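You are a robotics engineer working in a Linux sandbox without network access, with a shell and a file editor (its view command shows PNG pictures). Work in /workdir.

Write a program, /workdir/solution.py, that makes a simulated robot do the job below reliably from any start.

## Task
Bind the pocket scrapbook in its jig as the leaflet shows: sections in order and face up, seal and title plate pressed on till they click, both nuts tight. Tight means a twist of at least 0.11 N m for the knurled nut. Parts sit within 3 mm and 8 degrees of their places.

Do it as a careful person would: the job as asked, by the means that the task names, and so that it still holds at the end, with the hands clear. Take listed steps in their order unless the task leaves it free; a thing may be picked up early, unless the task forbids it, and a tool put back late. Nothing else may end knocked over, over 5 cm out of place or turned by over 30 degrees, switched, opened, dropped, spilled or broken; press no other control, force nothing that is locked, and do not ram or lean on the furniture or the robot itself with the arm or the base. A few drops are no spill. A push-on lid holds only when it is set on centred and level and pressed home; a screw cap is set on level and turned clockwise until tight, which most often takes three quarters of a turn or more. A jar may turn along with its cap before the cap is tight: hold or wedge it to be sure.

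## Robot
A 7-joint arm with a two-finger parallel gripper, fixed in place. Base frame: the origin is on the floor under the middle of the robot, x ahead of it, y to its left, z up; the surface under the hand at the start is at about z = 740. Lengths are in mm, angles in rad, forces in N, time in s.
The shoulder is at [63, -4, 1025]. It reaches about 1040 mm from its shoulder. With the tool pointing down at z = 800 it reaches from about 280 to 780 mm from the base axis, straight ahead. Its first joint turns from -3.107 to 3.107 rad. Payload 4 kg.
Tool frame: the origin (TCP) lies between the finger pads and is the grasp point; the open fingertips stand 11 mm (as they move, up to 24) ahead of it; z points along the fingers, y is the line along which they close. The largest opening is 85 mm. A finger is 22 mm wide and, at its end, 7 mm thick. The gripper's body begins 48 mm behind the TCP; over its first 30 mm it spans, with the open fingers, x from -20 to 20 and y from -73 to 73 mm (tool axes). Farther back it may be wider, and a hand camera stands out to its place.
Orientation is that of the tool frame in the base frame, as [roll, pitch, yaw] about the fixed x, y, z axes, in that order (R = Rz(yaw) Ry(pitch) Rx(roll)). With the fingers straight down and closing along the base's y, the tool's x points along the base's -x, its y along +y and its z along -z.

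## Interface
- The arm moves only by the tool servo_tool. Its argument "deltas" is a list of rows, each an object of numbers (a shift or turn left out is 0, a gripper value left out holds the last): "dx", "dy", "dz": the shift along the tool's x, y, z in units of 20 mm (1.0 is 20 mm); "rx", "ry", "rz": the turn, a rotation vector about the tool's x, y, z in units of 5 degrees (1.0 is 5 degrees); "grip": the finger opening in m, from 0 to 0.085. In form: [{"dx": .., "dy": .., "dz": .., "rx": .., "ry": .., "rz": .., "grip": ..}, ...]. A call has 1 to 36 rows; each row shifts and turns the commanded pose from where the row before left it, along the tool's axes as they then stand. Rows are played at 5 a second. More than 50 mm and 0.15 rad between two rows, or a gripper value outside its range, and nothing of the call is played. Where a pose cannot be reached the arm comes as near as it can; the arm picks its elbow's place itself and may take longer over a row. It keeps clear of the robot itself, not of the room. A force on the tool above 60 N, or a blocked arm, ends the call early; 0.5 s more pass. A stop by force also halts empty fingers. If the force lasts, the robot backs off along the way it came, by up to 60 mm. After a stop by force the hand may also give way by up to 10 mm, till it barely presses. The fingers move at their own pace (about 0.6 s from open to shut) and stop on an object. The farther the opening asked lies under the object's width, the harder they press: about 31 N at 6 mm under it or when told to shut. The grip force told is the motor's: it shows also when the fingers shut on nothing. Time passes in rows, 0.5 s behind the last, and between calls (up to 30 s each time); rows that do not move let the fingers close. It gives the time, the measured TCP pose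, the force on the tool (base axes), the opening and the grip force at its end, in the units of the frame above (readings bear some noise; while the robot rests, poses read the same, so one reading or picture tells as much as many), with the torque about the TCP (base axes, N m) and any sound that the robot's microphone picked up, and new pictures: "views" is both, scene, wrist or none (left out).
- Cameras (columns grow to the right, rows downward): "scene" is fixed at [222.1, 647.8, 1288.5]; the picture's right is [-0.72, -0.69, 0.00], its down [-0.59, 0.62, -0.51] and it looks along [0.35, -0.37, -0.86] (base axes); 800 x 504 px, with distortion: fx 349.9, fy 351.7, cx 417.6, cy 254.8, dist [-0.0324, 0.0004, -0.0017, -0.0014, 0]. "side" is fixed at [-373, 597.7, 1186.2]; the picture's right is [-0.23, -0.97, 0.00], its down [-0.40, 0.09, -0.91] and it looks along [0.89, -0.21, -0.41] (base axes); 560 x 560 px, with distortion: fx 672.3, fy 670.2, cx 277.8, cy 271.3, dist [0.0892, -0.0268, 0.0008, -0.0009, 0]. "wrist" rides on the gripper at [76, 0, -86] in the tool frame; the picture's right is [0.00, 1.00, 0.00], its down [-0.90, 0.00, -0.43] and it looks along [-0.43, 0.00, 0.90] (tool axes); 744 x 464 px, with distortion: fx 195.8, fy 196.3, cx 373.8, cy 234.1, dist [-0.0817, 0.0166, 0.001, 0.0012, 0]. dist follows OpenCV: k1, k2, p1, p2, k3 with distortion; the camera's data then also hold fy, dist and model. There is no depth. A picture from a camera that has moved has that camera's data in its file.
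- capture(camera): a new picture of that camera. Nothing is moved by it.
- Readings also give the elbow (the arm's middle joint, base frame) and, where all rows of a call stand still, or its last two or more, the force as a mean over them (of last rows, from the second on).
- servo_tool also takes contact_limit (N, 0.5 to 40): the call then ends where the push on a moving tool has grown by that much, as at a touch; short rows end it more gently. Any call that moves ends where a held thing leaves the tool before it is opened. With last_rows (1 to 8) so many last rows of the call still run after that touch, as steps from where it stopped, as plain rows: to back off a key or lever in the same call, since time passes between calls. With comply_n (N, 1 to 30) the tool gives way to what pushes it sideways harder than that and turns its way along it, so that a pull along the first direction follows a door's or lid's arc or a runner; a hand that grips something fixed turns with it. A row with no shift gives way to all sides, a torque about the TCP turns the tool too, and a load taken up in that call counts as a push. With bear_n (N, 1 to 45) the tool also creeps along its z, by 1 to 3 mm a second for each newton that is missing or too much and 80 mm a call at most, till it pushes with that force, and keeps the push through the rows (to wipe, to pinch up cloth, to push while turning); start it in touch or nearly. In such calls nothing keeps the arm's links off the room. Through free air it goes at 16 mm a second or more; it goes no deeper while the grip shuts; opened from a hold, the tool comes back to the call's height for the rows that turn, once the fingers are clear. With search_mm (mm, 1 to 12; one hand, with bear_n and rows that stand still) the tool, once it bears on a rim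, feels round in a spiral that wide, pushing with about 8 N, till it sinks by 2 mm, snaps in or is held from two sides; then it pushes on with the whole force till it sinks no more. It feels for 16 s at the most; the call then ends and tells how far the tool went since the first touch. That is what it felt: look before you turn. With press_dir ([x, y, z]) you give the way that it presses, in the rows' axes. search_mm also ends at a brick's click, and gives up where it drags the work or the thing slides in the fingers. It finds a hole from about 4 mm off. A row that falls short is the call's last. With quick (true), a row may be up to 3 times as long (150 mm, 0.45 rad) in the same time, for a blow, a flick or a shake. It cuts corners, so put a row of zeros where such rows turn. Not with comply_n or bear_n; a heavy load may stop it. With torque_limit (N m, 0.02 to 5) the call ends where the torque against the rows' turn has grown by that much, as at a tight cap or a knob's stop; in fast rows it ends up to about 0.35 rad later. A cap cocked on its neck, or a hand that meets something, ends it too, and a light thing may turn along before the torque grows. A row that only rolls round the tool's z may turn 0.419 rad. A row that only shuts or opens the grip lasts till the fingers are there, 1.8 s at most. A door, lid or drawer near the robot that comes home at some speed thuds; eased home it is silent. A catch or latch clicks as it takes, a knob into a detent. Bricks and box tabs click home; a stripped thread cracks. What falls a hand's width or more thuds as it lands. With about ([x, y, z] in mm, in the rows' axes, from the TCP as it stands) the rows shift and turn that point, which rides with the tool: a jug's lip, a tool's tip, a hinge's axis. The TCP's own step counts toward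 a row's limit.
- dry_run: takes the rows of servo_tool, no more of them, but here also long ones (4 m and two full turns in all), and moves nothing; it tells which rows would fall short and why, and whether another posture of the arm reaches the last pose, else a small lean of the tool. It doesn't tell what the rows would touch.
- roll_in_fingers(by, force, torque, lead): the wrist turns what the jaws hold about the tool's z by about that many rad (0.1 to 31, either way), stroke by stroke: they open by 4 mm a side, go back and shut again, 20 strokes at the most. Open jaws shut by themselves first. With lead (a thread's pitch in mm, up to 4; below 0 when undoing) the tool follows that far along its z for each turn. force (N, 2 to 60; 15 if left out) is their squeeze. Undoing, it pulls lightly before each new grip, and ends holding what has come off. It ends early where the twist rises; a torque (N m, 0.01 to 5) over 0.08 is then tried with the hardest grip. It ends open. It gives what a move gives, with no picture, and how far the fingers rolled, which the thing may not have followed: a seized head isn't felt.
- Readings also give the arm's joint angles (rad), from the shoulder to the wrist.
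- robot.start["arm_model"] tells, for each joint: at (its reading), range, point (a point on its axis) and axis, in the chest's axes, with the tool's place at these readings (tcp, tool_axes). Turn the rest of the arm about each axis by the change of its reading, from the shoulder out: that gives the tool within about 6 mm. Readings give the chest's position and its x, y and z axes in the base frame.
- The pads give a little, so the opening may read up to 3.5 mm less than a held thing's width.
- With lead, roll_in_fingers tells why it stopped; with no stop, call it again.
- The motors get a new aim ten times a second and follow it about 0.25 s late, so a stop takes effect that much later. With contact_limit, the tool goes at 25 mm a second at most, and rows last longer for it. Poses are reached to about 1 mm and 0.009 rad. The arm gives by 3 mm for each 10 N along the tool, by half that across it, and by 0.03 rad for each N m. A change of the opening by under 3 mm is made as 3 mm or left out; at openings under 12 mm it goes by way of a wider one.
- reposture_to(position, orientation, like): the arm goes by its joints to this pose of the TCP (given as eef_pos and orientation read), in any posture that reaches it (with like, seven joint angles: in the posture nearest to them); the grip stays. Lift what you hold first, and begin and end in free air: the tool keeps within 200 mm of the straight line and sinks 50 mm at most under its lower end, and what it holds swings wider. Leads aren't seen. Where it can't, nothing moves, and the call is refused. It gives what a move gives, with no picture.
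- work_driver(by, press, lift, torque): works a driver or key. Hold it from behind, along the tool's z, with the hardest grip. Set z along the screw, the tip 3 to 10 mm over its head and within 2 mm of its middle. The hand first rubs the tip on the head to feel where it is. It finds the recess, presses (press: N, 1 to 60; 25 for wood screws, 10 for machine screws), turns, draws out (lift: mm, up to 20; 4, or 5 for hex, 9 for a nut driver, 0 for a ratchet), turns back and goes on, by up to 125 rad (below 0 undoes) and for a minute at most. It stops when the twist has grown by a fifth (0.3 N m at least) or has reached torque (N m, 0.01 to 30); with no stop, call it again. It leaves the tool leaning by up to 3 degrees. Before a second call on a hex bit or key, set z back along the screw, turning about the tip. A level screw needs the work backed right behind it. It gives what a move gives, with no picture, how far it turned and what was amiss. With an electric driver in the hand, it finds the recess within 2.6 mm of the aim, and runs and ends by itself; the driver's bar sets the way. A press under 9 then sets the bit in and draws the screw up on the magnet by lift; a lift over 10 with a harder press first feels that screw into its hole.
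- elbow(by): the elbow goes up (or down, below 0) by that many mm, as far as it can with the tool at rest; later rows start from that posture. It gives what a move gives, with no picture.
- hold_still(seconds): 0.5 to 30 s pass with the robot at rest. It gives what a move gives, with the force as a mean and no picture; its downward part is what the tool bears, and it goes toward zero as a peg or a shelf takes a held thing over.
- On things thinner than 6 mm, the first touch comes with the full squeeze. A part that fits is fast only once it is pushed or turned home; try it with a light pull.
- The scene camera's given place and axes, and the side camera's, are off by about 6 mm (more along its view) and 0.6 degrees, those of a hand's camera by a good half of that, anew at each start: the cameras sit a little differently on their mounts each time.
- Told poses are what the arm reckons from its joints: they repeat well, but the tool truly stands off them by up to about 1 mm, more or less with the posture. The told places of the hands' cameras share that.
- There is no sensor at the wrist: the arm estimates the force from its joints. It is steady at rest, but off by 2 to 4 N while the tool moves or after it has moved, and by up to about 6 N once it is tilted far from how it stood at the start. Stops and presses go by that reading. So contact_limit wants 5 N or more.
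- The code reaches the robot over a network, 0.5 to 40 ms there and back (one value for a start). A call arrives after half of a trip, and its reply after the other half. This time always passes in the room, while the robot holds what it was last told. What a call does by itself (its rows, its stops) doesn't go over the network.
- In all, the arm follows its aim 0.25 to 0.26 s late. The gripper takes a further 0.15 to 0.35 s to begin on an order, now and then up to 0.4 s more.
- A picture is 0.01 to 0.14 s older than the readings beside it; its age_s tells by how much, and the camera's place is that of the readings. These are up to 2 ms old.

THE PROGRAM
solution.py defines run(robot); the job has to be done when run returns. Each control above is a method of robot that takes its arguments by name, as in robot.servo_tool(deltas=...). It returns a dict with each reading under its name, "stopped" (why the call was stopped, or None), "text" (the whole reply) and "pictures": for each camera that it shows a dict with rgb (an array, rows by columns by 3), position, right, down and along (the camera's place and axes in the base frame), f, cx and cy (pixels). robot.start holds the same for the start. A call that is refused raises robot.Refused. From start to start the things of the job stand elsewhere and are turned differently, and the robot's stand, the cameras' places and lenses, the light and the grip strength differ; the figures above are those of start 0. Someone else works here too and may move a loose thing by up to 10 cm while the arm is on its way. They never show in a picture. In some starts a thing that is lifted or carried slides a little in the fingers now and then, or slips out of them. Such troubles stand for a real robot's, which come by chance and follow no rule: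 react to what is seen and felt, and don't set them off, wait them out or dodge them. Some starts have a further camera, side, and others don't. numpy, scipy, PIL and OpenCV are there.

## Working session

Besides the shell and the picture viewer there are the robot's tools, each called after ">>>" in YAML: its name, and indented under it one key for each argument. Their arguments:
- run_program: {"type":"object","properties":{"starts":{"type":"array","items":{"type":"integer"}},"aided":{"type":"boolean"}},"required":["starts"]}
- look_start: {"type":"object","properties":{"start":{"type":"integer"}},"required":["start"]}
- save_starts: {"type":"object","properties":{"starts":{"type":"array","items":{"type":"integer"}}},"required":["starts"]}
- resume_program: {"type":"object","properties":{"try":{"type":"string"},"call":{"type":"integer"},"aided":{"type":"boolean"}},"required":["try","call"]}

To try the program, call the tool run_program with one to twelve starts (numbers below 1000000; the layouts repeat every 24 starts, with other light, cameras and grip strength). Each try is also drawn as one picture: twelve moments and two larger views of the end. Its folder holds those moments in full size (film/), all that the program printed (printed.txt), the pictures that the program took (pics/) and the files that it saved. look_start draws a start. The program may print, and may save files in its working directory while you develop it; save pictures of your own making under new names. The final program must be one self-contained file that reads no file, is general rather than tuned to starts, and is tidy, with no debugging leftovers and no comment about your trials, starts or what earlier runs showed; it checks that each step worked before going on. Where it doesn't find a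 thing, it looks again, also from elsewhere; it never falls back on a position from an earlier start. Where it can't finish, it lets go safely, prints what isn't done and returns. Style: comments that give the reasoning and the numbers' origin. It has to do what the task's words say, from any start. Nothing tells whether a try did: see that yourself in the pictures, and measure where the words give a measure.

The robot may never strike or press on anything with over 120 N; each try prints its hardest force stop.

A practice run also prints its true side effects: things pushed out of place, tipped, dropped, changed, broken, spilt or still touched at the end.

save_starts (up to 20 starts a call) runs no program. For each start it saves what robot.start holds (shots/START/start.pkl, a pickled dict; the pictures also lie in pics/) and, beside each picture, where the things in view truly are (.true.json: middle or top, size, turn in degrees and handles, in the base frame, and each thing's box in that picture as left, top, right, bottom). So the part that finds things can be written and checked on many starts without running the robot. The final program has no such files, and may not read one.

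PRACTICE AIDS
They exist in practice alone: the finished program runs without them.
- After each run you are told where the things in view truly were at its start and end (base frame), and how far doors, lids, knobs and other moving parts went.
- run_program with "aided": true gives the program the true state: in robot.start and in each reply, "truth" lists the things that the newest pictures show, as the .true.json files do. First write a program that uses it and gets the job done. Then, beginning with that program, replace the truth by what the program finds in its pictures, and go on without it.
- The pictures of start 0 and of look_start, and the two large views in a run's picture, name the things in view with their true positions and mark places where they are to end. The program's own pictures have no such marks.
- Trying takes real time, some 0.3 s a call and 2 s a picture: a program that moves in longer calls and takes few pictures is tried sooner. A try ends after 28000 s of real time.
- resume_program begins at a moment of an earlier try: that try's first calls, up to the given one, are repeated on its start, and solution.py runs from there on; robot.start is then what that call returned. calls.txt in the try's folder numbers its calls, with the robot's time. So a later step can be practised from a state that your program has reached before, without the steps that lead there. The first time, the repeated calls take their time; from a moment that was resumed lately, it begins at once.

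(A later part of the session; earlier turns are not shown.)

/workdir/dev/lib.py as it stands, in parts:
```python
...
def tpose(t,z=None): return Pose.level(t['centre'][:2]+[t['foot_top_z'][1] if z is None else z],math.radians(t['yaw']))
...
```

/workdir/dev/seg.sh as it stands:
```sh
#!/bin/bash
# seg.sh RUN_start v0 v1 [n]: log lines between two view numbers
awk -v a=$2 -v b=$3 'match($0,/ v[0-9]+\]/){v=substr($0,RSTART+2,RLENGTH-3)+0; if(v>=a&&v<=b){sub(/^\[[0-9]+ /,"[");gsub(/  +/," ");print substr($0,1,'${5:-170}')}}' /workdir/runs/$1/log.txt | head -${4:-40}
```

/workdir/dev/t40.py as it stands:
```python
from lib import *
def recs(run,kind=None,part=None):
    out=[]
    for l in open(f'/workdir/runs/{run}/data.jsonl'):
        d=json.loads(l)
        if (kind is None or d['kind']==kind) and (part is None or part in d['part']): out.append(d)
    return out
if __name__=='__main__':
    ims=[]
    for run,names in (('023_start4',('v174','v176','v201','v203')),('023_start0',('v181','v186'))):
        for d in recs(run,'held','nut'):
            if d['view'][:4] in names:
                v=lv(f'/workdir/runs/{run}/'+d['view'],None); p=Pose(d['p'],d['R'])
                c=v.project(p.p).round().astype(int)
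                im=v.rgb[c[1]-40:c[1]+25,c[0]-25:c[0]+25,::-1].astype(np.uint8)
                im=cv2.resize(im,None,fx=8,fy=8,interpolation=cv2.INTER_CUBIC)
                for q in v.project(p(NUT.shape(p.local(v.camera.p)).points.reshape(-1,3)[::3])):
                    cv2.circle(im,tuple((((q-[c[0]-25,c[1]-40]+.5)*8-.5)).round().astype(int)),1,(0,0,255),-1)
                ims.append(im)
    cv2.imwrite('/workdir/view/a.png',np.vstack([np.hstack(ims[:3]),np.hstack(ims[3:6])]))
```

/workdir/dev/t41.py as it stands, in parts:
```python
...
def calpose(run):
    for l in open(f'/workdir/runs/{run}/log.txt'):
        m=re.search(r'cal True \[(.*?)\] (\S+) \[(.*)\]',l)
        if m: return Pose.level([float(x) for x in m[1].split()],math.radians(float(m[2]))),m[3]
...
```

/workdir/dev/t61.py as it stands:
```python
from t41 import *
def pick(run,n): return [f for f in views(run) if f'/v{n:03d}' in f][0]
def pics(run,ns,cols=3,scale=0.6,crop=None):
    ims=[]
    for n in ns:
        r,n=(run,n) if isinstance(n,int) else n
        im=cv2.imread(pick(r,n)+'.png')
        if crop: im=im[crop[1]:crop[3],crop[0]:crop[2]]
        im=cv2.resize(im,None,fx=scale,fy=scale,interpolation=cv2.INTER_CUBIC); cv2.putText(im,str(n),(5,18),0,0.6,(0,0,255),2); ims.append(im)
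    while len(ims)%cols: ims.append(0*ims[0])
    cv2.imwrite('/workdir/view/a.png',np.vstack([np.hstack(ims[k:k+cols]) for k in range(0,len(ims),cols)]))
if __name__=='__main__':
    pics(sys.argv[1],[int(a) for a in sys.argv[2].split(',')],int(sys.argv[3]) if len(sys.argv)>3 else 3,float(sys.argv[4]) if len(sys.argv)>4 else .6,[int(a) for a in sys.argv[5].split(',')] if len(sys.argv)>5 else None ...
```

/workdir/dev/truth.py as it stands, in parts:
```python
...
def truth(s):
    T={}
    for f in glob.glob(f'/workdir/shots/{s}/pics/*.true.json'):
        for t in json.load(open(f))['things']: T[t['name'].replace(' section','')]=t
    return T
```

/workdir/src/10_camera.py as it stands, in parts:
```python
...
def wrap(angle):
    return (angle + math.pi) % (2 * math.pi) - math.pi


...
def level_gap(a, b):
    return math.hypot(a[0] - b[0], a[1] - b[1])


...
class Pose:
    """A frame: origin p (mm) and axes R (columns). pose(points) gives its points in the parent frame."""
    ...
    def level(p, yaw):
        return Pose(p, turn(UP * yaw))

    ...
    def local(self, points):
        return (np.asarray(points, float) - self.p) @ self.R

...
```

```bash
cd /workdir; python dev/drops.py 031 2>&1 | cut -c1-170 | head -100
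```

```text
## start120
  road map  v34-47 55,-16,791 -> 69,-21,759,-0,3 g2 S1 
X marbled s v47-141 0,1,843 -> 47,1,761,-179,162 g1 F1 S4 the marbled section is not in sigh
  bus ticke v149-304 -12,-134,791 -82,-152,795* -> -71,-134,753,6,23 g39 D15 F23 A4 S5 R1 
  music sec v315-502 13,-3,804 -62,3,804* -> 42,-13,774,-0,22 g28 D15 F34 A2 S8 R1 
  blue patt v502-514 67,-19,790 -> 66,-21,757,-1,8 g2 S1 
  moth sect v514-522 -1,13,830 -> -2,1,790,-1,0 g1 F1 S1 
  shell sec v530-544 94,-112,791 -> 100,-136,757,-1,4 g2 F2 S1 
  seal      v573-622  -> ? g2 D6 F8 S2 
  brass str v622-670 -63,-5,847 -> -64,27,775,90,42 g2 D1 F10 S2 
X screw_on_ v670-683  -> ? g2 A1 S10 R1 the nut isn't tight
X screw_on_ v683-683  -> ? S10 the nut isn't tight
## start121
  lay_back_ v8-23 -66,73,890 -> -51,58,778,-2,17 g2 S1 R1 
  road map  v45-60 209,30,777 -> 209,31,753,-0,0 g3 A1 S1 
  bus ticke v76-88 -103,-22,790 -> -113,25,753,-5,0 g2 S1 
  moth sect v115-128 93,5,790 -> 94,4,757,0,8 g2 F1 S1 
  brass str v167-183 -34,-41,802 -> -46,-45,741,-162,0 g3 A1 S1 
X screw_on_ v189-208  -> ? g2 D1 F1 A1 S10 the nut isn't tight
## start122
  ledger se v57-72 113,-43,792 -> 169,-44,758,9,0 g3 A1 S1 
  bus ticke v72-79 1,0,834 -> -0,-0,777,0,0 g1 S1 
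  postage s v79-93  -> ? g2 D1 F1 A1 S1 
X music sec v93-104 0,-131,789* -> ? g3 D1 F2 S10 the arm can't get there
  blue patt v104-187 76,-19,791 -> 76,-17,749,-0,14 g17 D11 F14 A1 S3 
X dictionar v195-198  -> ? D1 F1 S10 the arm can't get there
  shell sec v198-204 0,-0,843* -> ? g1 S1 
  front cov v204-214 -0,1,839 -> -1,1,799,-0,0 g1 S1 R1 
X seal      v220-329  -> ? F1 S4 the seal is not in sight
  brass str v329-345 -47,-54,847 -> -47,-51,759,-179,0 g3 A1 S1 
X screw_on_ v345-355 -148,150,796* -> ? g2 S10 the nut isn't tight
X screw_on_ v355-355  -> ? S10 the nut isn't tight
## start123
  lay_back_ v8-22 -20,0,806 -> 0,-0,792,-1,5 g2 S1 
X postage s v72-195 29,-21,812 -> 75,-6,753,-11,18 g10 D32 F34 S5 found no way to take the postage s
  blue patt v203-210 0,1,830 -> -0,-0,785,-0,0 g1 S1 
  moth sect v210-217 -0,-0,839 -> -0,-0,790,-0,0 g1 S1 
  brass str v291-336 -54,-66,801 -> -60,-65,741,5,180 g4 F3 A2 S24 
X screw_on_ v336-472 -50,-43,832 -> ? g8 D10 F47 A1 S9 found no way to take the tipped nu
X screw_on_ v472-639 141,-120,793* -> ? g12 D9 F60 A1 S10 R3 found no way to take the tipped nu
## start124
X marbled s v43-121 70,-18,790 -> 84,-65,744,0,4 g1 D18 F12 S4 the marbled section is not in sigh
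  bus ticke v131-154 69,-20,790 -> 70,-21,754,0,16 g2 D1 F8 S1 
  music sec v166-174 0,1,800 -> -0,-0,781,0,0 g1 S1 
  shell sec v202-209 0,1,840 -> -0,0,809,1,16 g1 S1 
  front cov v209-251 73,-15,794 -> 77,-15,747,0,0 g7 D3 F7 S1 
  title pla v251-261 105,-134,838 -> 66,-95,742,-0,0 g2 S1 
X brass str v267-337 37,114,794* -> ? g1 F30 S4 found no way to take the brass str
X screw_on_ v337-344  -> ? g1 F1 S10 the nut isn't tight
X screw_on_ v344-344  -> ? S10 the nut isn't tight
## start125
  lay_back_ v8-23 -17,0,816 -> 0,-0,790,-0,0 g2 S1 
  road map  v41-53 164,3,791 -> 220,16,753,-7,0 g2 S1 
X marbled s v53-219 -237,-80,790 -> -275,-74,758,1,0 g10 F1 A9 S10 the marbled section doesn't go ont
  ledger se v219-226 -0,0,830 -> -0,0,768,-0,0 g1 S1 
  bus ticke v226-238 -147,-24,790 -> -161,19,753,-0,0 g2 F1 S1 
X music sec v249-645  -> ? F21 S4 the music section is not in sight
X blue patt v645-848 69,-18,790 -> 83,-9,749,-0,13 g52 D32 F35 S8 the fingers don't get round the bl
  moth sect v848-854 -0,1,842 -> -1,0,811,-0,23 g1 S1 
  dictionar v854-860 -1,-12,842 -> -0,0,785,-0,0 g1 S1 
X brass str v888-1049 100,-89,795 -> 92,-48,755,152,10 g2 F18 S4 found no way to take the brass str
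X screw_on_ v1049-1138  -> ? g10 A9 S10 R8 the book is not in sight
X screw_on_ v1138-1238  -> ? g10 A10 S10 R10 the book is not in sight
## start126
  road map  v34-42 -0,-13,816 -> -0,-0,763,-0,0 g1 S1 
  bus ticke v58-72 80,-134,791 -> 29,-132,754,-1,13 g2 F1 S1 
  music sec v83-90 -0,-0,839 -> -0,0,785,0,0 g1 S1 
  moth sect v98-110 -139,-101,790 -> -166,-77,753,-4,0 g2 F1 S1 
  dictionar v110-123 197,-99,791 -> 234,-107,752,-4,6 g2 F1 S1 
  front cov v131-178 79,-17,790 -> 77,-14,752,-0,21 g11 D3 F6 A1 S1 
  title pla v178-227 -48,17,794 -> -59,-15,752,0,48 g3 D7 F18 A1 S3 
X seal      v227-311 -47,-26,837 -> -77,-20,745,166,171 g1 S4 the seal is not in sight
  brass str v311-352 12,80,806 -> 11,93,741,94,0 g8 D4 F7 A1 S1 
X screw_on_ v352-468 -19,34,851 -20,35,858* -> ? g5 D5 F48 S11 found no way to take the tipped nu
X screw_on_ v468-548  -> ? F60 S8 found no way to take the tipped nu
## start127
  ledger se v50-56 -0,0,841 -> 16,-4,772,-0,0 g1 S1 
  bus ticke v56-62 -0,0,842 -> 15,-4,777,-0,0 g1 S1 
  postage s v62-137  -> ? g3 D1 F1 A1 S3 R3 
X music sec v137-279 -7,-58,789 -> 2,-105,744,-3,2 g2 D3 F29 S5 R1 found no way to take the music sec
X blue patt v279-462  -> ? g1 D1 F7 S4 R2 the blue patterned section is not 
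  moth sect v462-469 -96,34,839 -> -95,34,785,-3,0 g1 S1 
X dictionar v469-532 -81,16,826 -> -76,27,790,-3,0 g1 D1 F30 S4 found no way to take the dictionar
  title pla v551-583 42,-169,795* -83,57,818 -> -84,56,799,-2,0 g3 F5 S2 
  seal      v583-600 -14,-105,828 -> -53,-105,743,17,0 g2 S1 
X brass str v600-680  -> ? g5 D5 F20 S4 found no way to take the brass str
X screw_on_ v680-694 -224,26,795* -111,70,859* -112,70,899* -> ? g2 F3 S11 the nut isn't tight
X screw_on_ v694-794  -> ? D1 F55 S7 found no way to take the tipped nu
```

```bash
cd /workdir; bash dev/seg.sh 031_start122 108 135 42 175 | grep -v "note "; echo; bash dev/seg.sh 031_start126 134 178 70 175 | grep -v "note " | head -48
```

```text
[c473 v110] locate q 0.78 (76.3,-16.3,750.6 y-0.2 t13.7) from (76.1,-16.3,751.0 y-0.2 t14.7)
[c473 v110] DRAG blue patterned section (76.3,-16.3,750.6 y-0.2 t13.7)
[c475 v110] feel drag True above goal 14.4 side [-0.03 -0.28] F [-2.1, -0.8, 1.7]
[c476 v110] wiped [25. -0.05 0. ] (99.8,-15.0,778.6 y45.8 t0.0) [-6.0, 0.9, 8.3]
[c477 v110] FORGET blue patterned section (76.3,-16.3,750.6 y-0.2 t13.7)
[c483 v113] locate q 0.77 (89.8,-14.8,751.7 y-0.7 t13.3) from (89.8,-14.7,751.9 y-0.7 t13.2)
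[c484 v113] grasp blue patterned section (89.8,-14.8,751.7 y-0.7 t13.3) side 90 lean [8. 0.] roll 44 cover 4.5 open 58 at [0. 0.] doubt 6.4
[c487 v113] feel reach_down True above goal 14.7 side [-1.63 0.19] F [-0.3, -0.5, 3.0]
[c487 v113] reach_down False (89.8,-14.8,751.7 y-0.7 t13.3) over goal 10.6
[c492 v115] locate q 0.79 (89.8,-16.4,752.3 y-0.6 t14.7) from (89.8,-16.5,752.3 y-0.5 t14.3)
[c493 v115] grasp blue patterned section (89.8,-16.4,752.3 y-0.6 t14.7) side -90 lean [-8. 0.] roll -135 cover 4.2 open 58 at [0. 0.] doubt 6.5
[c495 v115] feel reach_down True above goal 14.7 side [-2.29 0.38] F [-0.1, 0.8, 0.4]
[c495 v115] reach_down False (89.8,-16.4,752.3 y-0.6 t14.7) over goal 10.7
[c496 v115] elbow 0.36
[c501 v117] locate q 0.79 (89.8,-14.6,752.0 y-0.7 t14.8) from (89.9,-14.6,752.3 y-0.5 t14.8)
[c502 v117] grasp blue patterned section (89.8,-14.6,752.0 y-0.7 t14.8) side 90 lean [8. 3.] roll 46 cover 3.6 open 58 at [ -0. -11.] doubt 6.6
[c504 v117] feel reach_down True above goal 14.6 side [-2.9 -0.58] F [-1.1, 0.3, 1.7]
[c504 v117] reach_down False (89.8,-14.6,752.0 y-0.7 t14.8) over goal 10.7
[c509 v119] locate q 0.87 (90.1,-15.1,750.7 y-0.4 t13.6) from (90.0,-15.0,750.9 y-0.4 t14.7)
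[c509 v119] DRAG blue patterned section (90.1,-15.1,750.7 y-0.4 t13.6)
[c511 v119] feel drag True above goal 14.8 side [-0.45 -0.14] F [-0.9, 0.8, 2.4]
[c512 v119] wiped [ 0.13 25. 0. ] (91.7,9.9,778.7 y44.6 t0.3) [-0.5, -2.9, 6.9]
[c513 v119] FORGET blue patterned section (90.1,-15.1,750.7 y-0.4 t13.6)
[c515 v119] elbow -0.62
[c519 v120] FORGET blue patterned section (55.0,-10.8,773.4 y-179.2 t37.1)
[c523 v122] locate q 0.83 (91.4,-0.0,751.8 y-0.8 t15.6) from (91.4,-0.1,752.3 y-0.9 t14.0)
[c524 v122] grasp blue patterned section (91.4,-0.0,751.8 y-0.8 t15.6) side 90 lean [ 4. -0.] roll 42 cover 2.9 open 59 at [ 0. 24.] doubt 9.8
[c526 v122] feel reach_down True above goal 15.4 side [-3.23 0.21] F [0.1, 1.4, 2.1]
[c526 v122] reach_down False (91.4,-0.0,751.8 y-0.8 t15.6) over goal 11.3
[c531 v122] elbow 0.42
[c537 v124] locate q 0.8 (91.6,-0.6,751.4 y-0.9 t15.2) from (91.5,-0.5,751.6 y-0.8 t15.2)
[c542 v124] elbow -0.36

[c419 v134] hold [ 0.2 -1.16 0.04] [ 0.29 -0.39 0.04] sup 0.8 0.88 op 56.1
[c422 v134] DROPPED front cover book top 47 in ['offer', 'approach', 'carry']
[c423 v134] STOP the held thing left the tool (injected) (79.5,-17.7,790.6 y90.4 t0.5) [0.3, 0.2, 1.0] 65.6
[c423 v134] SETBACK the held thing left the tool (injected)
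[c423 v134] recover NoneType (79.5,-17.7,790.6 y90.4 t0.5) 65.6
[c425 v134] TRUTH (77.6,-14.2,752.0 y-0.9 t0.0) tilt 21 [740.0, 765.0]
[c426 v135] FORGET front cover (159.7,-122.8,754.1 y175.1 t1.8)
[c434 v139] locate q 0.66 (77.3,-14.7,750.9 y-2.0 t20.8) from (78.6,-12.8,740.6 y-1.7 t8.3)
[c434 v139] DRAG front cover (77.3,-14.7,750.9 y-2.0 t20.8)
[c436 v139] feel drag True above goal 16.3 side [0.51 0.43] F [0.5, -1.2, 1.1]
[c437 v139] wiped [ 67.99 -73.33 0. ] (144.1,-85.0,777.6 y46.1 t0.6) [-2.6, 1.7, 7.1]
[c438 v139] FORGET front cover (77.3,-14.7,750.9 y-2.0 t20.8)
[c440 v140] FORGET front cover (41.4,-18.8,764.2 y179.2 t2.9)
[c446 v143] locate q 0.77 (124.8,-58.8,752.6 y-0.1 t8.1) from (124.5,-58.6,751.4 y-0.0 t5.0)
[c447 v143] grasp front cover (124.8,-58.8,752.6 y-0.1 t8.1) side 90 lean [0. 0.] roll 50 cover 5.5 open 70 at [0. 0.] doubt 8.7
[c449 v143] feel reach_down True above goal 8.1 side [ 3.05 -1.14] F [-1.1, -0.6, 1.2]
[c449 v143] reach_down False (124.8,-58.8,752.6 y-0.1 t8.1) over goal 1.4
[c454 v145] locate q 0.74 (124.5,-58.5,752.2 y-0.4 t7.6) from (124.4,-58.5,752.0 y-0.3 t7.7)
[c455 v145] grasp front cover (124.5,-58.5,752.2 y-0.4 t7.6) side -90 lean [0. 0.] roll -130 cover 6.8 open 70 at [0. 0.] doubt 9.4
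[c458 v145] grip 46 47.3 [1.5, -2.4, 10.1]
[c459 v145] grip 70 70.4 [1.3, -0.2, 0.6]
[c464 v147] locate q 0.79 (119.5,-57.7,752.8 y1.2 t7.4) from (119.2,-57.3,751.1 y1.6 t4.4)
[c465 v147] grasp front cover (119.5,-57.7,752.8 y1.2 t7.4) side 90 lean [0. 0.] roll 50 cover 7.5 open 70 at [ 0. 12.] doubt 8.5
[c468 v147] grip 46 46.9 [0.0, -1.0, 9.8]
[c469 v147] grip 70 70.0 [-0.6, -0.2, 0.2]
[c470 v147] elbow -0.36
[c477 v150] locate q 0.81 (108.8,-55.1,752.5 y2.5 t6.3) from (108.7,-54.4,751.0 y2.4 t3.9)
[c477 v150] DRAG front cover (108.8,-55.1,752.5 y2.5 t6.3)
[c479 v150] feel drag True above goal 14.7 side [-0.05 0.01] F [0.3, -0.5, 1.6]
[c480 v150] wiped [-24.98 -1.03 0. ] (85.3,-55.9,777.8 y41.3 t0.5) [1.7, 0.1, 4.2]
[c481 v150] FORGET front cover (108.8,-55.1,752.5 y2.5 t6.3)
[c487 v153] locate q 0.71 (89.8,-55.5,751.1 y1.7 t16.5) from (90.2,-55.3,750.4 y1.7 t11.6)
[c488 v153] grasp front cover (89.8,-55.5,751.1 y1.7 t16.5) side 90 lean [8. 0.] roll 52 cover 1.8 open 69 at [ -0. -35.] doubt 13.9
[c490 v153] feel reach_down True above goal 2.9 side [-0.62 0.09] F [-1.3, 0.4, 1.9]
[c491 v153] reach_down True (89.8,-55.5,751.1 y1.7 t16.5) over goal -0.2
[c492 v153] grip 45 45.6 [-0.5, -0.9, 5.3]
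[c493 v153] grip 69 69.4 [-0.2, -0.1, 0.1]
[c498 v155] locate q 0.78 (88.1,-56.1,750.4 y0.6 t13.8) from (88.0,-56.2,750.5 y0.7 t14.1)
[c499 v155] grasp front cover (88.1,-56.1,750.4 y0.6 t13.8) side -90 lean [-4. -0.] roll -129 cover 1.9 open 70 at [ 0. -35.] doubt 13.1
[c501 v155] reach_down True (88.1,-56.1,750.4 y0.6 t13.8) over goal -4.1
[c502 v155] grip 46 41.5 [0.7, -0.1, 15.9]
[c503 v155] grip 70 70.4 [0.3, 0.5, -1.0]
[c504 v155] elbow 0.38
[c510 v155] elbow -0.44
[c515 v157] locate q 0.68 (86.8,-53.1,750.6 y-0.5 t15.1) from (86.5,-53.1,751.2 y-0.5 t15.4)
[c516 v157] grasp front cover (86.8,-53.1,750.6 y-0.5 t15.1) side 90 lean [ 4. -0.] roll 50 cover 1.7 open 70 at [ -0. -45.] doubt 13.8
[c518 v157] reach_down True (86.8,-53.1,750.6 y-0.5 t15.1) over goal -3.8
[c519 v157] grip 46 46.2 [-1.2, 0.0, 14.0]
```

```bash
cd /workdir/dev; python - <<'E'
from t61 import *
pics('031_start122',[110,111,('031_start126',138),('031_start126',139),('031_start123',79),('031_start125',651)],2,1.0)
E
```

```text
(no output)
```

View /workdir/view/a.png

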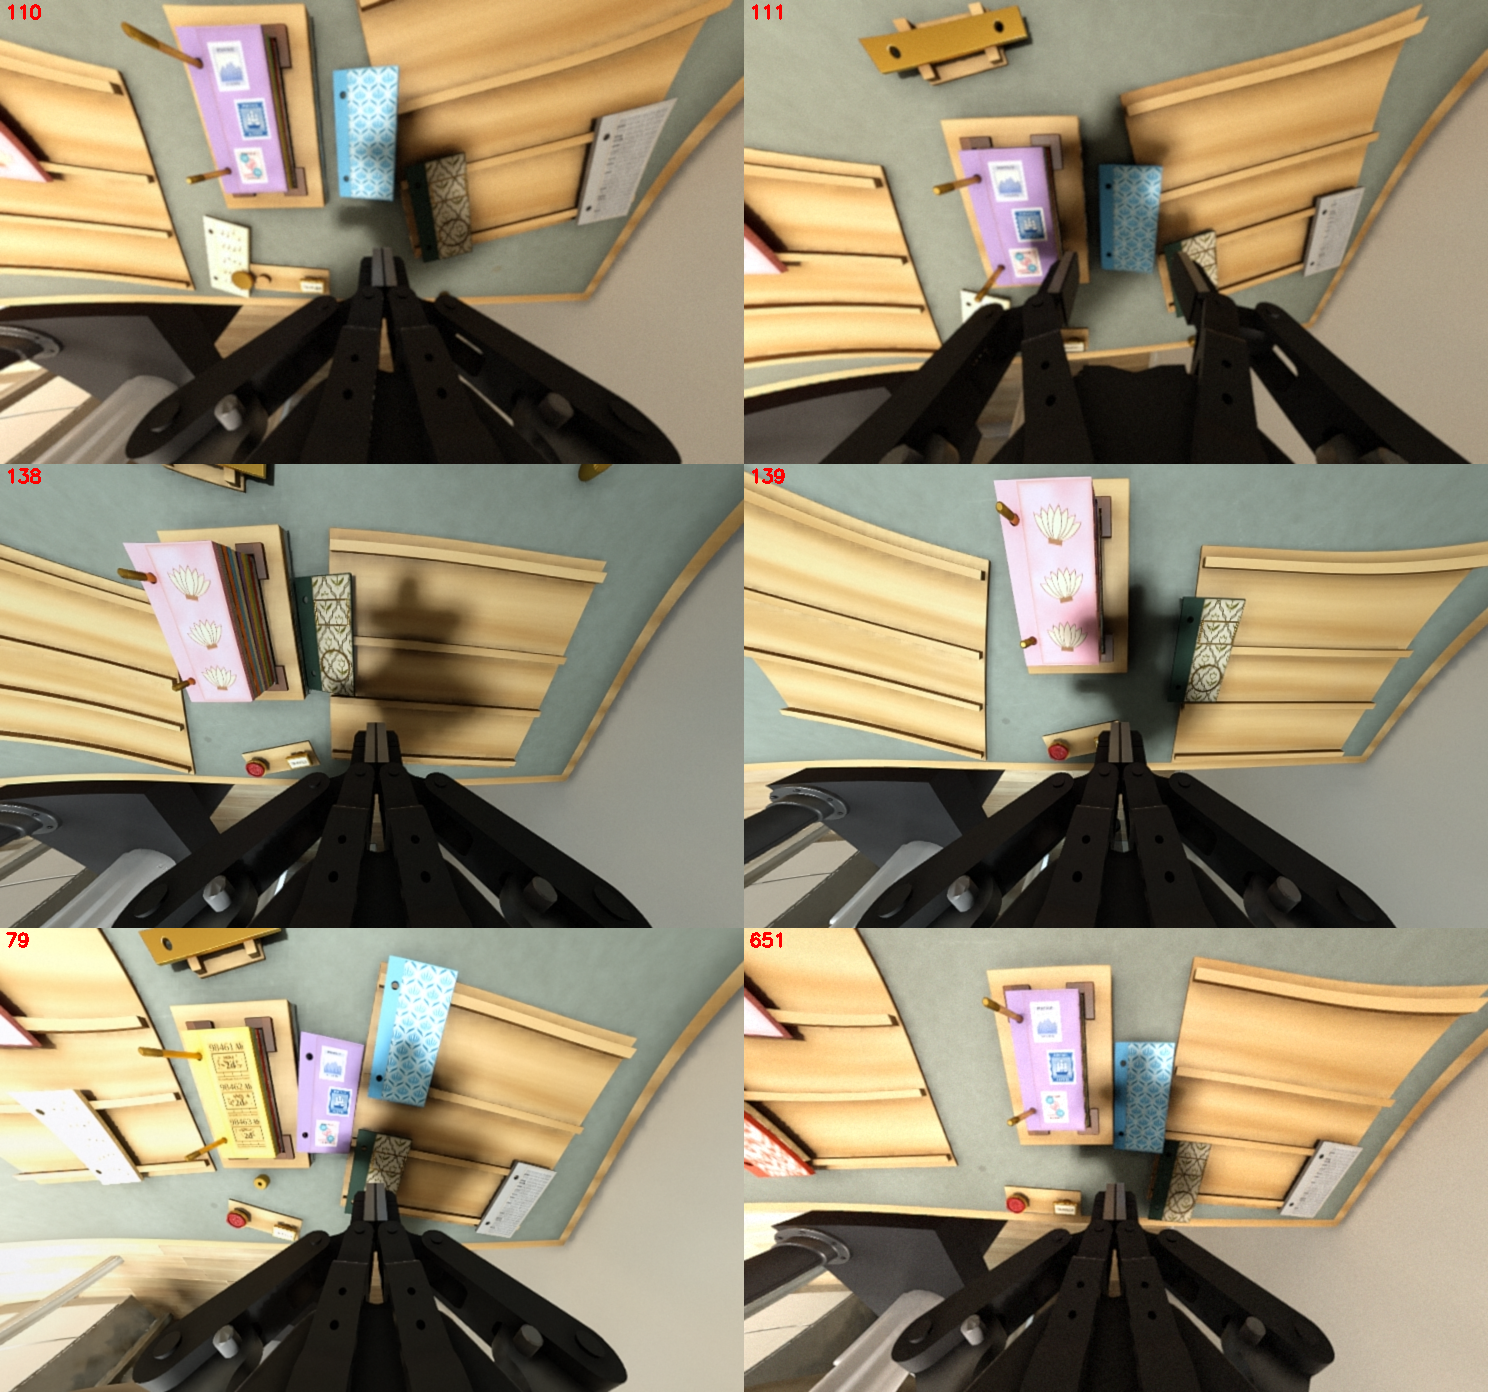

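```bash
cd /workdir/dev; cat > tru.py <<'E'
from t61 import *
def truths(run):
    out={}
    for l in open(f'/workdir/runs/{run}/truth.jsonl'):
        d=json.loads(l); T=d['truth']; out[d['view']]={t['name']:t for t in (T.values() if isinstance(T,dict) else T)}
    return out
if __name__=='__main__':
    run,name,a,b=sys.argv[1],sys.argv[2],int(sys.argv[3]),int(sys.argv[4]); lay,_=calpose(run); last=None
    for v,T in truths(run).items():
        for k,t in T.items():
            if a<=v<=b and name in k:
                p=lay.local(t['centre']); s=f"{p[0]:.0f},{p[1]:.0f},{t['centre'][2]} yaw {t['yaw']-math.degrees(lay.yaw):.0f} tilt {t['tilt']} z {t['foot_top_z']}"
                if s!=last: print(v,s)
                last=s
E
python tru.py 031_start126 'front cover' 134 180; python t61.py 031_start126 142,144,146,149 2 1.6 150,20,600,330
```

```text
134 78,-14,752.0 yaw -1 tilt 21 z [740.0, 765.0]
139 125,-59,753.0 yaw -1 tilt 7 z [744.0, 762.0]
145 120,-58,753.0 yaw 1 tilt 7 z [744.0, 762.0]
147 109,-55,753.0 yaw 2 tilt 7 z [744.0, 762.0]
150 90,-55,750.0 yaw 2 tilt 17 z [740.0, 760.0]
153 88,-55,750.0 yaw 1 tilt 16 z [740.0, 759.0]
155 87,-53,749.0 yaw -1 tilt 15 z [740.0, 759.0]
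157 84,-49,749.0 yaw 0 tilt 14 z [740.0, 758.0]
159 82,-65,749.0 yaw 2 tilt 13 z [740.0, 757.0]
162 79,-64,748.0 yaw 0 tilt 12 z [740.0, 756.0]
164 79,-63,749.0 yaw 0 tilt 11 z [740.0, 757.0]
165 119,23,753.0 yaw -5 tilt 11 z [740.0, 766.0]
168 117,24,753.0 yaw -4 tilt 11 z [740.0, 765.0]
172 120,26,752.0 yaw -4 tilt 10 z [741.0, 764.0]
173 80,21,774.0 yaw 0 tilt 1 z [771.0, 777.0]
174 -0,1,830.0 yaw 0 tilt 1 z [827.0, 833.0]
175 -0,1,818.0 yaw 0 tilt 1 z [815.0, 821.0]
176 -0,1,807.0 yaw 0 tilt 0 z [805.0, 810.0]
```

View /workdir/view/a.png

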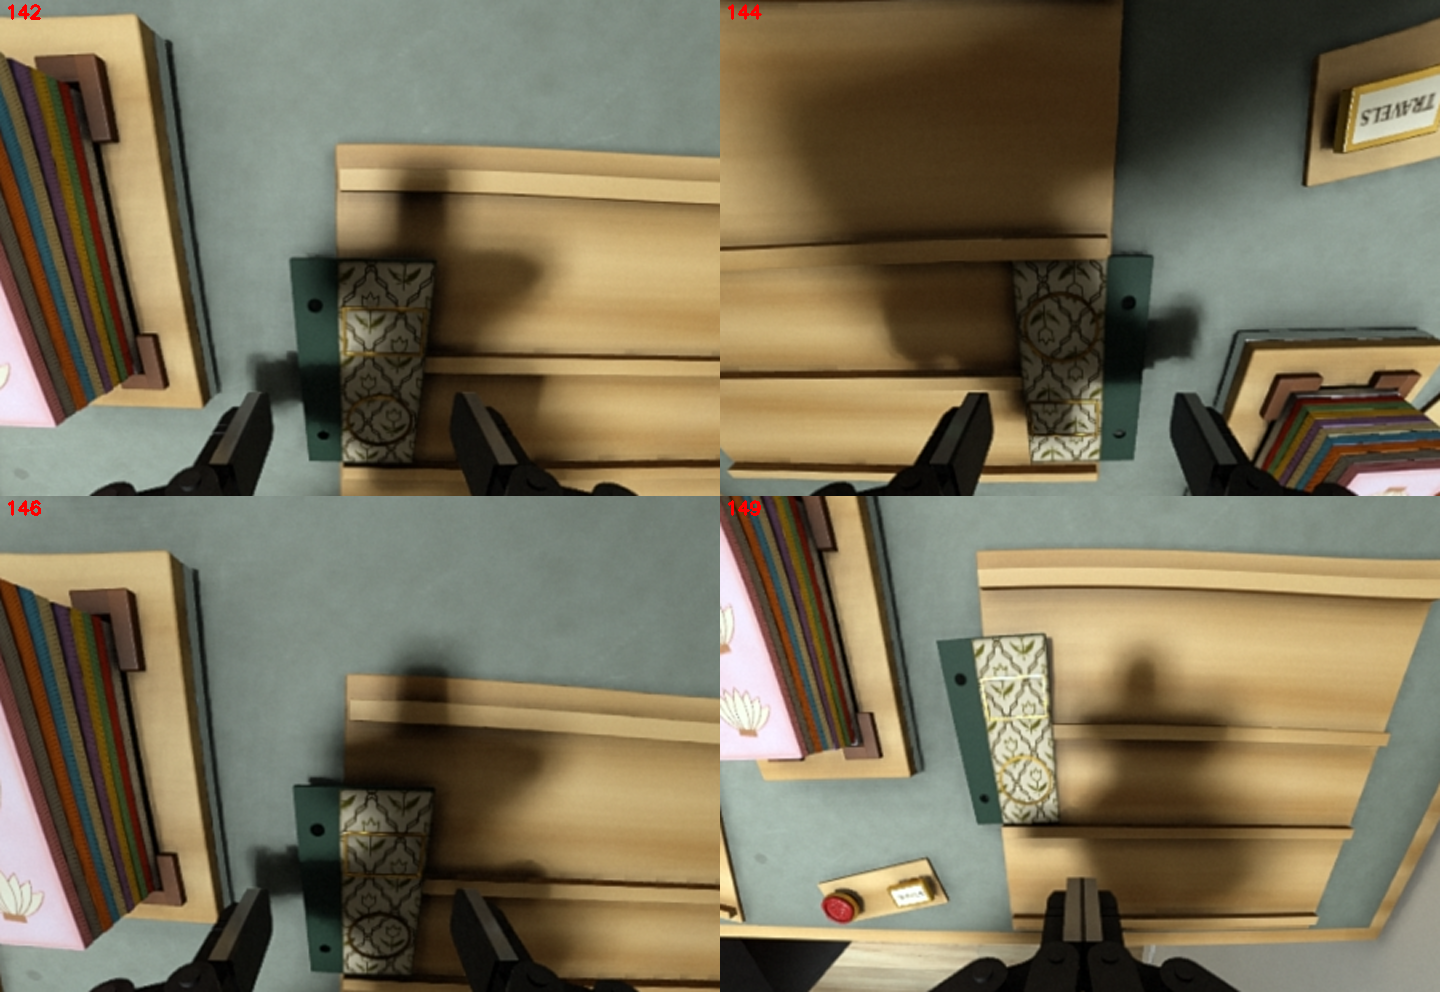

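```bash
cd /workdir/dev; python - <<'E'
from t41 import *
t=tr(3); print({k:(v['size'] if 'size' in v else None) for k,v in t.items()})
for s in (0,3,6,9,13):
    t=tr(s); j=tpose([v for k,v in t.items() if 'jig' in k][0])
    racks=[(k,v) for k,v in t.items() if 'rack' in k or 'tray' in k or 'stand' in k]
    print(s,[(k,j.local(v['centre']).round(),round(v['yaw']-math.degrees(j.yaw))) for k,v in racks])
    for k,v in t.items():
        if v.get('size') and 50<sorted(v['size'])[1]<60 and racks:
            r=min((tpose(r) for _,r in racks),key=lambda r:level_gap(r.p,v['centre']))
            print('   ',k[:6],r.local(v['centre'])[:2].round(1),round(v['yaw']-math.degrees(r.yaw),1),end=';')
    print()
E
```

```text
{'binding jig': [100.0, 150.0, 23.0], 'back cover': [56.0, 108.0, 63.0], 'road map': [54.0, 106.0, 4.0], 'marbled': [54.0, 106.0, 4.0], 'ledger': [54.0, 106.0, 4.0], 'bus ticket': [54.0, 106.0, 4.0], 'postage': [54.0, 106.0, 4.0], 'music': [54.0, 106.0, 4.0], 'blue patterned': [54.0, 106.0, 4.0], 'moth': [54.0, 106.0, 4.0], 'dictionary': [54.0, 106.0, 4.0], 'shell': [54.0, 106.0, 4.0], 'front cover': [56.0, 108.0, 5.0], 'brass spine strip': [16.0, 102.0, 3.0], 'bee seal medallion': [28.0, 28.0, 7.0], 'title plate': [30.0, 18.0, 5.0]}
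0 []

3 []

6 []

9 []

13 []
```

```bash
cd /workdir/dev; python - <<'E'
from t41 import *
for s in range(0,24,2):
    t=tr(s); j=tpose([v for k,v in t.items() if 'jig' in k][0])
    B=[(k,v) for k,v in t.items() if 50<v['size'][0]<60 and abs(v['foot_top_z'][0]-751)<1.1]
    for side in (-1,1):
        P=[tpose(v) for k,v in B if j.local(v['centre'])[0]*side>0]
        yaw=np.median([wrap(p.yaw-j.yaw) for p in P]); F=Pose.level(np.mean([p.p for p in P],0),j.yaw+yaw)
        L=np.array([F.local(p.p)[:2] for p in P]); L-=L[0]; res=L-np.round(L/[88,140])*[88,140]; res-=res.mean(0)
        print(s,side,len(P),'yaw %.1f'%math.degrees(yaw),'dyaw',np.round([math.degrees(wrap(p.yaw-F.yaw)) for p in P],1),'dx',res[:,0].round(1),'dy',res[:,1].round(1))
E
bash seg.sh 031_start126 20 34 30 140
```

```text
0 -1 6 yaw -2.5 dyaw [-0.5  0.5 -1.5  0.5 -1.5  0.5] dx [-0.3 -0.5  0.6 -0.5  0.3  0.4] dy [-0.9  0.4 -0.7  0.2  0.6  0.4]
0 1 6 yaw 2.0 dyaw [-1.  3. -1.  3. -1.  1.] dx [-1.6  1.6 -1.5 -1.7  1.7  1.5] dy [-0.4  0.4  1.5 -2.3  2.3 -1.5]
2 -1 6 yaw -7.0 dyaw [179.   0.  -2.   0.  -2.   0.] dx [20.6 -5.4 -2.7 -5.6 -3.3 -3.5] dy [ 5.1  0.4 -2.8 -0.9 -0.3 -1.6]
2 1 6 yaw 15.0 dyaw [-1.  3. -1.  3. -1.  1.] dx [-1.7  1.3 -1.1 -1.   1.6  1. ] dy [-0.4  0.1  1.8 -1.8  1.3 -1.1]
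4 -1 6 yaw -7.5 dyaw [-0.5  0.5 -1.5  0.5 -1.5  0.5] dx [-0.6 -0.2  0.2 -0.4  0.6  0.4] dy [-0.2  0.9 -0.9  0.4  0.2 -0.4]
4 1 6 yaw -4.0 dyaw [-1.  3. -1.  3. -1.  1.] dx [-1.4  1.4 -1.3 -1.5  1.5  1.3] dy [ 0.1 -0.1  2.2 -2.1  2.1 -2.2]
6 -1 6 yaw -16.5 dyaw [-0.5  0.5 -1.5  0.5 -1.5  0.5] dx [-0.7 -0.6  0.6 -0.6  0.7  0.6] dy [-1.1  1.  -1.  -0.1  1.1  0.1]
6 1 6 yaw -6.0 dyaw [-1.  3. -1.  3. -1.  1.] dx [-1.4  1.3 -2.  -1.6  1.6  2.1] dy [ 0.4 -0.1  1.5 -1.8  2.2 -2.2]
8 -1 6 yaw -174.0 dyaw [-1.  3. -1.  3. -1.  1.] dx [-1.3  0.6 -0.8 -0.6  1.   1.1] dy [-0.3  0.   1.  -0.7  1.3 -1.4]
8 1 5 yaw 174.0 dyaw [ 0. -2.  0. -2.  0.] dx [-1.7  1.1 -1.8  1.2  1.2] dy [ 1.6 -2.6 -0.7  2.  -0.3]
10 -1 5 yaw 1.0 dyaw [ 0. -2.  0. -2.  0.] dx [-1.8  1.4 -1.4  0.7  1.1] dy [ 1.  -2.1  0.1  0.9  0.1]
10 1 6 yaw 0.0 dyaw [-1.  3. -1.  3. -1.  1.] dx [-0.7  0.7 -1.  -0.4  0.4  1. ] dy [ 0.5  0.5  0.5 -0.9  0.5 -0.9]
12 -1 6 yaw -3.5 dyaw [-0.5  0.5 -1.5  0.5 -1.5  0.5] dx [-0.8 -0.5  0.5 -0.7  0.8  0.7] dy [-0.5  0.1 -0.1 -0.2  0.5  0.2]
12 1 6 yaw -4.0 dyaw [-1.  3. -1.  3. -1.  1.] dx [-1.7  1.7 -1.3 -1.4  1.4  1.3] dy [-0.3  0.3  2.3 -2.2  2.2 -2.3]
14 -1 5 yaw 1.0 dyaw [ 0. -2.  0. -2.  0.] dx [-0.6  0.4 -1.   0.4  0.8] dy [ 0.9 -1.4 -0.6  1.   0.1]
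14 1 6 yaw -4.0 dyaw [-1.  3. -1.  3. -1.  1.] dx [-1.7  1.7 -1.9 -1.5  1.4  2. ] dy [-0.1  0.5  1.8 -1.9  2.4 -2.8]
16 -1 6 yaw 0.0 dyaw [19.  0. -2.  0. -2.  0.] dx [-10.2   0.8   2.8   0.8   2.8   2.8] dy [12.5 -1.5 -4.5 -2.5 -1.5 -2.5]
16 1 6 yaw 1.0 dyaw [-1.  3. -1.  3. -1.  1.] dx [-1.3  1.3 -1.2 -1.3  1.3  1.2] dy [-0.3 -0.4  2.2 -1.8  2.1 -1.8]
18 -1 5 yaw -4.0 dyaw [ 0. -2.  0. -2.  0.] dx [-2.2  1.5 -1.5  1.5  0.8] dy [ 1.4 -2.  -0.2  1.3 -0.4]
18 1 6 yaw 7.0 dyaw [-1.  3. -1.  3. -1.  1.] dx [-0.9  0.5 -0.5 -0.7  0.9  0.7] dy [ 0.2  0.4  0.7 -1.2  0.9 -1. ]
20 -1 6 yaw 4.0 dyaw [146.   0.  -2.   0.  -2.   0.] dx [ 2.4 -2.2  0.7 -2.1  0.5  0.7] dy [-32.2   7.5   4.3   6.3   7.6   6.5]
20 1 6 yaw 12.0 dyaw [-1.  3. -1.  3. -1.  1.] dx [-1.1  1.7 -1.8 -1.6  1.2  1.5] dy [ 0.3 -0.4  2.2 -2.4  2.5 -2.1]
22 -1 6 yaw 3.5 dyaw [-0.5  0.5 -1.5  0.5 -1.5  0.5] dx [-0.8 -0.1  0.7 -0.9  0.5  0.6] dy [-1.1  0.6 -1.   0.3  0.8  0.4]
22 1 6 yaw -1.0 dyaw [-1.  3. -1.  3. -1.  1.] dx [-1.7  1.7 -1.7 -1.7  1.7  1.7] dy [-0.4 -0.3  2.2 -1.9  2.2 -1.8]
[c75 v31] unclear ['(-291.5,40.5,755.0 y-18.1 t0.3)', '(-299.9,12.5,763.2 y162.5 t1.4)']
[c81 v34] note title plate [('(27.8,-162.3,756.0 y13.8 t0.0)', 0.83)]
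[c81 v34] road map section (204.2,14.5,755.9 y-6.6 t0.2) q 0.97 doubt 3.6 next 33.2 rival 19.4
[c81 v34] marbled section (-332.1,-93.0,754.2 y-15.9 t0.4) q 0.83 doubt 5.9 next 64.6 rival 36.9
[c81 v34] ledger section (193.2,-124.9,755.7 y-2.8 t1.1) q 0.96 doubt 5.6 next 40.8 rival 36.3
[c81 v34] bus ticket section (-122.9,-10.9,755.7 y-18.0 t0.3) q 0.92 doubt 5.7 next 45.6 rival 29.3
[c81 v34] postage section (292.3,7.3,755.5 y-6.7 t0.4) q 0.94 doubt 4.2 next 58.4 rival 36.6
[c81 v34] music section (-248.5,-118.7,756.4 y-16.2 t0.3) q 0.97 doubt 5.8 next 20.9 rival 22.0
[c81 v34] blue patterned section (116.7,21.8,755.2 y-2.6 t1.4) q 0.96 doubt 3.9 next 39.3 rival 29.6
[c81 v34] moth section (-291.3,40.4,755.3 y-17.9 t1.0) q 0.9 doubt 7.6 next 49.2 rival 24.2
[c81 v34] dictionary section (281.3,-132.0,755.3 y-6.7 t0.3) q 0.93 doubt 5.1 next 19.4 rival 17.8
[c81 v34] shell section (-207.2,14.8,755.6 y-15.9 t0.3) q 0.97 doubt 2.6 next 29.3 rival 24.4
[c81 v34] front cover (105.3,-116.7,756.2 y-4.2 t2.8) q 0.83 doubt 6.8 next 36.3 rival 26.5
[c81 v34] tracks 16 bare 161 false [('(-299.9,12.5,763.2 y162.5 t1.4)', 0.55, 24), ('(289.5,-26.8,754.1 y175.9 t2.5)', 0.5, 24), ('(169.6,17
[c81 v34] == thread road map section cpu 28
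```

```bash
cd /workdir; for a in "123 336 352" "123 472 486" "126 352 372"; do set -- $a; echo "# $a"; bash dev/seg.sh 031_start$1 $2 $3 60 150 | grep -v "note nut \[\]" | grep -v "hold \[" | head -22; done
```

```text
# 123 336 352
[c1311 v336] on_book [-0.11 0.28 -0.11] [-0.83 0.36 0.99] sup 0.82 q 0.46
[c1311 v336] == screw_on_nut cpu 683
[c1315 v338] note nut [('(-16.9,-98.6,750.5 y134.9 t0.0)', 0.78), ('(72.8,-83.2,761.5 y134.9 t0.0)', 0.55)]
[c1317 v339] note nut [('(-16.7,-99.3,750.4 y134.9 t0.0)', 0.83), ('(41.6,-106.4,750.5 y134.9 t0.0)', 0.52)]
[c1319 v340] locate q 0.85 (-16.7,-99.3,750.5 y134.9 t0.0) from (-16.7,-99.3,750.4 y134.9 t0.0)
[c1320 v340] grasp nut (-16.7,-99.3,750.5 y134.9 t0.0) side 300 lean [0. 0.] roll -3 cover 9.0 open 30 at [0. 0.] doubt 3.3
[c1322 v340] feel reach_down True above goal 4.7 side [ 0.48 -0.19] F [-0.9, -1.2, 1.5]
[c1323 v340] reach_down True (-16.7,-99.3,750.3 y134.9 t0.0) over goal 0.0
[c1324 v340] grip 6 14.7 [-0.8, -0.9, 0.7]
[c1328 v341] DROPPED nut book top 49 in ['offer', 'approach', 'carry']
[c1329 v341] STOP the held thing left the tool (injected) (-50.5,-43.5,832.4 y74.7 t0.2) [-0.7, -2.1, 0.8] 25.3
[c1329 v341] SETBACK the held thing left the tool (injected)
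[c1329 v341] recover NoneType (-50.5,-43.5,832.4 y74.7 t0.2) 25.3
[c1332 v342] note nut [('(-66.0,-44.2,761.5 y134.9 t0.0)', 0.63)]
[c1332 v342] FORGET nut (72.8,-83.2,761.5 y134.9 t0.0)
[c1334 v343] note nut [('(-73.0,-42.1,761.5 y134.9 t0.0)', 0.63)]
[c1336 v344] note nut [('(-73.5,-41.9,761.5 y134.9 t0.0)', 0.63)]
[c1338 v345] locate q 0.61 (-73.9,-42.3,753.5 y134.9 t0.0) from (-73.5,-41.9,761.5 y134.9 t0.0)
[c1339 v345] grasp nut (-73.9,-42.3,753.5 y134.9 t0.0) side 255 lean [0. 0.] roll -55 cover 9.0 open 30 at [0. 0.] doubt 7.3
[c1342 v345] feel reach_down True above goal 5.7 side [ 0.29 -0.19] F [-1.2, -1.3, 1.0]
[c1343 v345] reach_down True (-73.9,-42.3,754.3 y134.9 t0.0) over goal -0.1
[c1344 v345] grip 6 15.2 [-0.8, -1.3, 0.2]
# 123 472 486
[c1683 v472] locate q 0.29 (-44.7,-66.0,758.4 y2.3 t0.0) from (-43.7,-65.8,774.0 y1.9 t0.0)
[c1683 v472] SETBACK found no way to take the tipped nut
[c1683 v472] recover NoneType (-43.5,-66.5,817.9 y1.9 t0.2) 30.1
[c1684 v472] FAILED found no way to take the tipped nut
[c1685 v472] == screw_on_nut cpu 769
[c1687 v473] note nut [('(-20.6,-79.5,813.0 y134.9 t0.0)', 0.71), ('(-1.3,-20.8,813.0 y134.9 t0.0)', 0.75), ('(11.4,-21.2,813.0 y134.9 t0.0)', 0.6)]
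[c1689 v474] FORGET nut (-20.6,-79.5,813.0 y134.9 t0.0)
[c1691 v475] note nut [('(-20.4,-79.4,813.0 y134.9 t0.0)', 0.59)]
[c1691 v475] FORGET nut (11.4,-21.2,813.0 y134.9 t0.0)
[c1693 v476] FORGET nut (-20.4,-79.4,813.0 y134.9 t0.0)
[c1695 v477] note nut [('(-20.4,-79.9,813.0 y134.9 t0.0)', 0.62), ('(-0.1,-20.7,813.0 y134.9 t0.0)', 0.75)]
[c1697 v478] FORGET nut (-20.4,-79.9,813.0 y134.9 t0.0)
[c1699 v479] note nut [('(0.2,-20.3,813.0 y134.9 t0.0)', 0.75), ('(-20.3,-79.6,813.0 y134.9 t0.0)', 0.54), ('(12.4,-21.1,813.0 y134.9 t0.0)', 0.52)]
[c1701 v480] FORGET nut (-20.3,-79.6,813.0 y134.9 t0.0)
[c1703 v481] note nut [('(0.2,-20.4,813.0 y134.9 t0.0)', 0.75), ('(-20.2,-79.5,813.0 y134.9 t0.0)', 0.55)]
[c1703 v481] FORGET nut (12.4,-21.1,813.0 y134.9 t0.0)
[c1705 v482] FORGET nut (-20.2,-79.5,813.0 y134.9 t0.0)
[c1705 v482] SETBACK found no way to take the nut
[c1705 v482] STAND UP
[c1707 v483] note tipped nut []
[c1707 v483] FORGET tipped nut (-16.8,-103.9,774.0 y0.1 t0.0)
[c1709 v484] note tipped nut [('(-20.9,3.0,832.3 y89.8 t0.0)', 0.77)]
# 126 352 372
[c1126 v352] on_book [-0.15 -0.35 -0.87] [-0.2 -1.56 -0.13] sup 0.72 q 0.25
[c1126 v352] == screw_on_nut cpu 420
[c1128 v353] note nut [('(-208.3,174.7,750.5 y0.1 t0.0)', 0.82)]
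[c1130 v354] note nut [('(-208.3,173.4,750.4 y0.1 t0.0)', 0.82)]
[c1132 v355] locate q 0.69 (-208.3,173.4,750.5 y0.1 t0.0) from (-208.3,173.4,750.4 y0.1 t0.0)
[c1133 v355] grasp nut (-208.3,173.4,750.5 y0.1 t0.0) side 0 lean [0. 0.] roll -76 cover 9.0 open 30 at [0. 0.] doubt 3.6
[c1135 v355] feel reach_down True above goal 4.6 side [-0.31 -0.14] F [0.7, -0.4, 1.4]
[c1136 v355] reach_down True (-208.3,173.4,750.2 y0.1 t0.0) over goal 0.1
[c1137 v355] grip 6 15.0 [0.7, 0.2, 0.7]
[c1141 v357] book (-0.1,-0.7,758.5 y0.1 t0.0)
[c1143 v357] DROPPED nut book top 53 in ['offer', 'carry']
[c1144 v357] STOP the held thing left the tool (injected) (-19.4,34.5,851.6 y60.1 t0.1) [0.7, 0.1, 0.2] 25.2
[c1144 v357] SETBACK the held thing left the tool (injected)
[c1144 v357] recover NoneType (-19.4,34.5,851.6 y60.1 t0.1) 25.2
[c1147 v357] feel nut_is_on False above goal -0.6 side [ 0.23 -0.41] F [1.2, -0.1, 2.3]
[c1149 v357] NUT IS ON
[c1152 v357] STOP the grip shut on nothing (-20.0,35.9,842.2 y49.9 t0.4) [1.2, 0.1, 0.7] 4.4
[c1152 v357] roll (-20.0,35.9,842.2 y49.9 t0.4) [0.11, 0.15, 0.21] ['fingers rolled: 3.316', 'strokes: 2', 'stopped: the grip shut on nothing']
[c1152 v357] SETBACK the nut isn't tight
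[c1152 v357] recover NoneType (-20.0,35.9,842.2 y49.9 t0.4) 4.4
[c1153 v357] STOP stopped in row 5: the held thing left the tool; the commanded pose is now the measured one (-20.5,35.8,858.9 y50.0 t0.4) [1.2, -1.5,
[c1153 v357] SETBACK stopped in row 5: the held thing left the tool; the commanded pose is now the measured one
```

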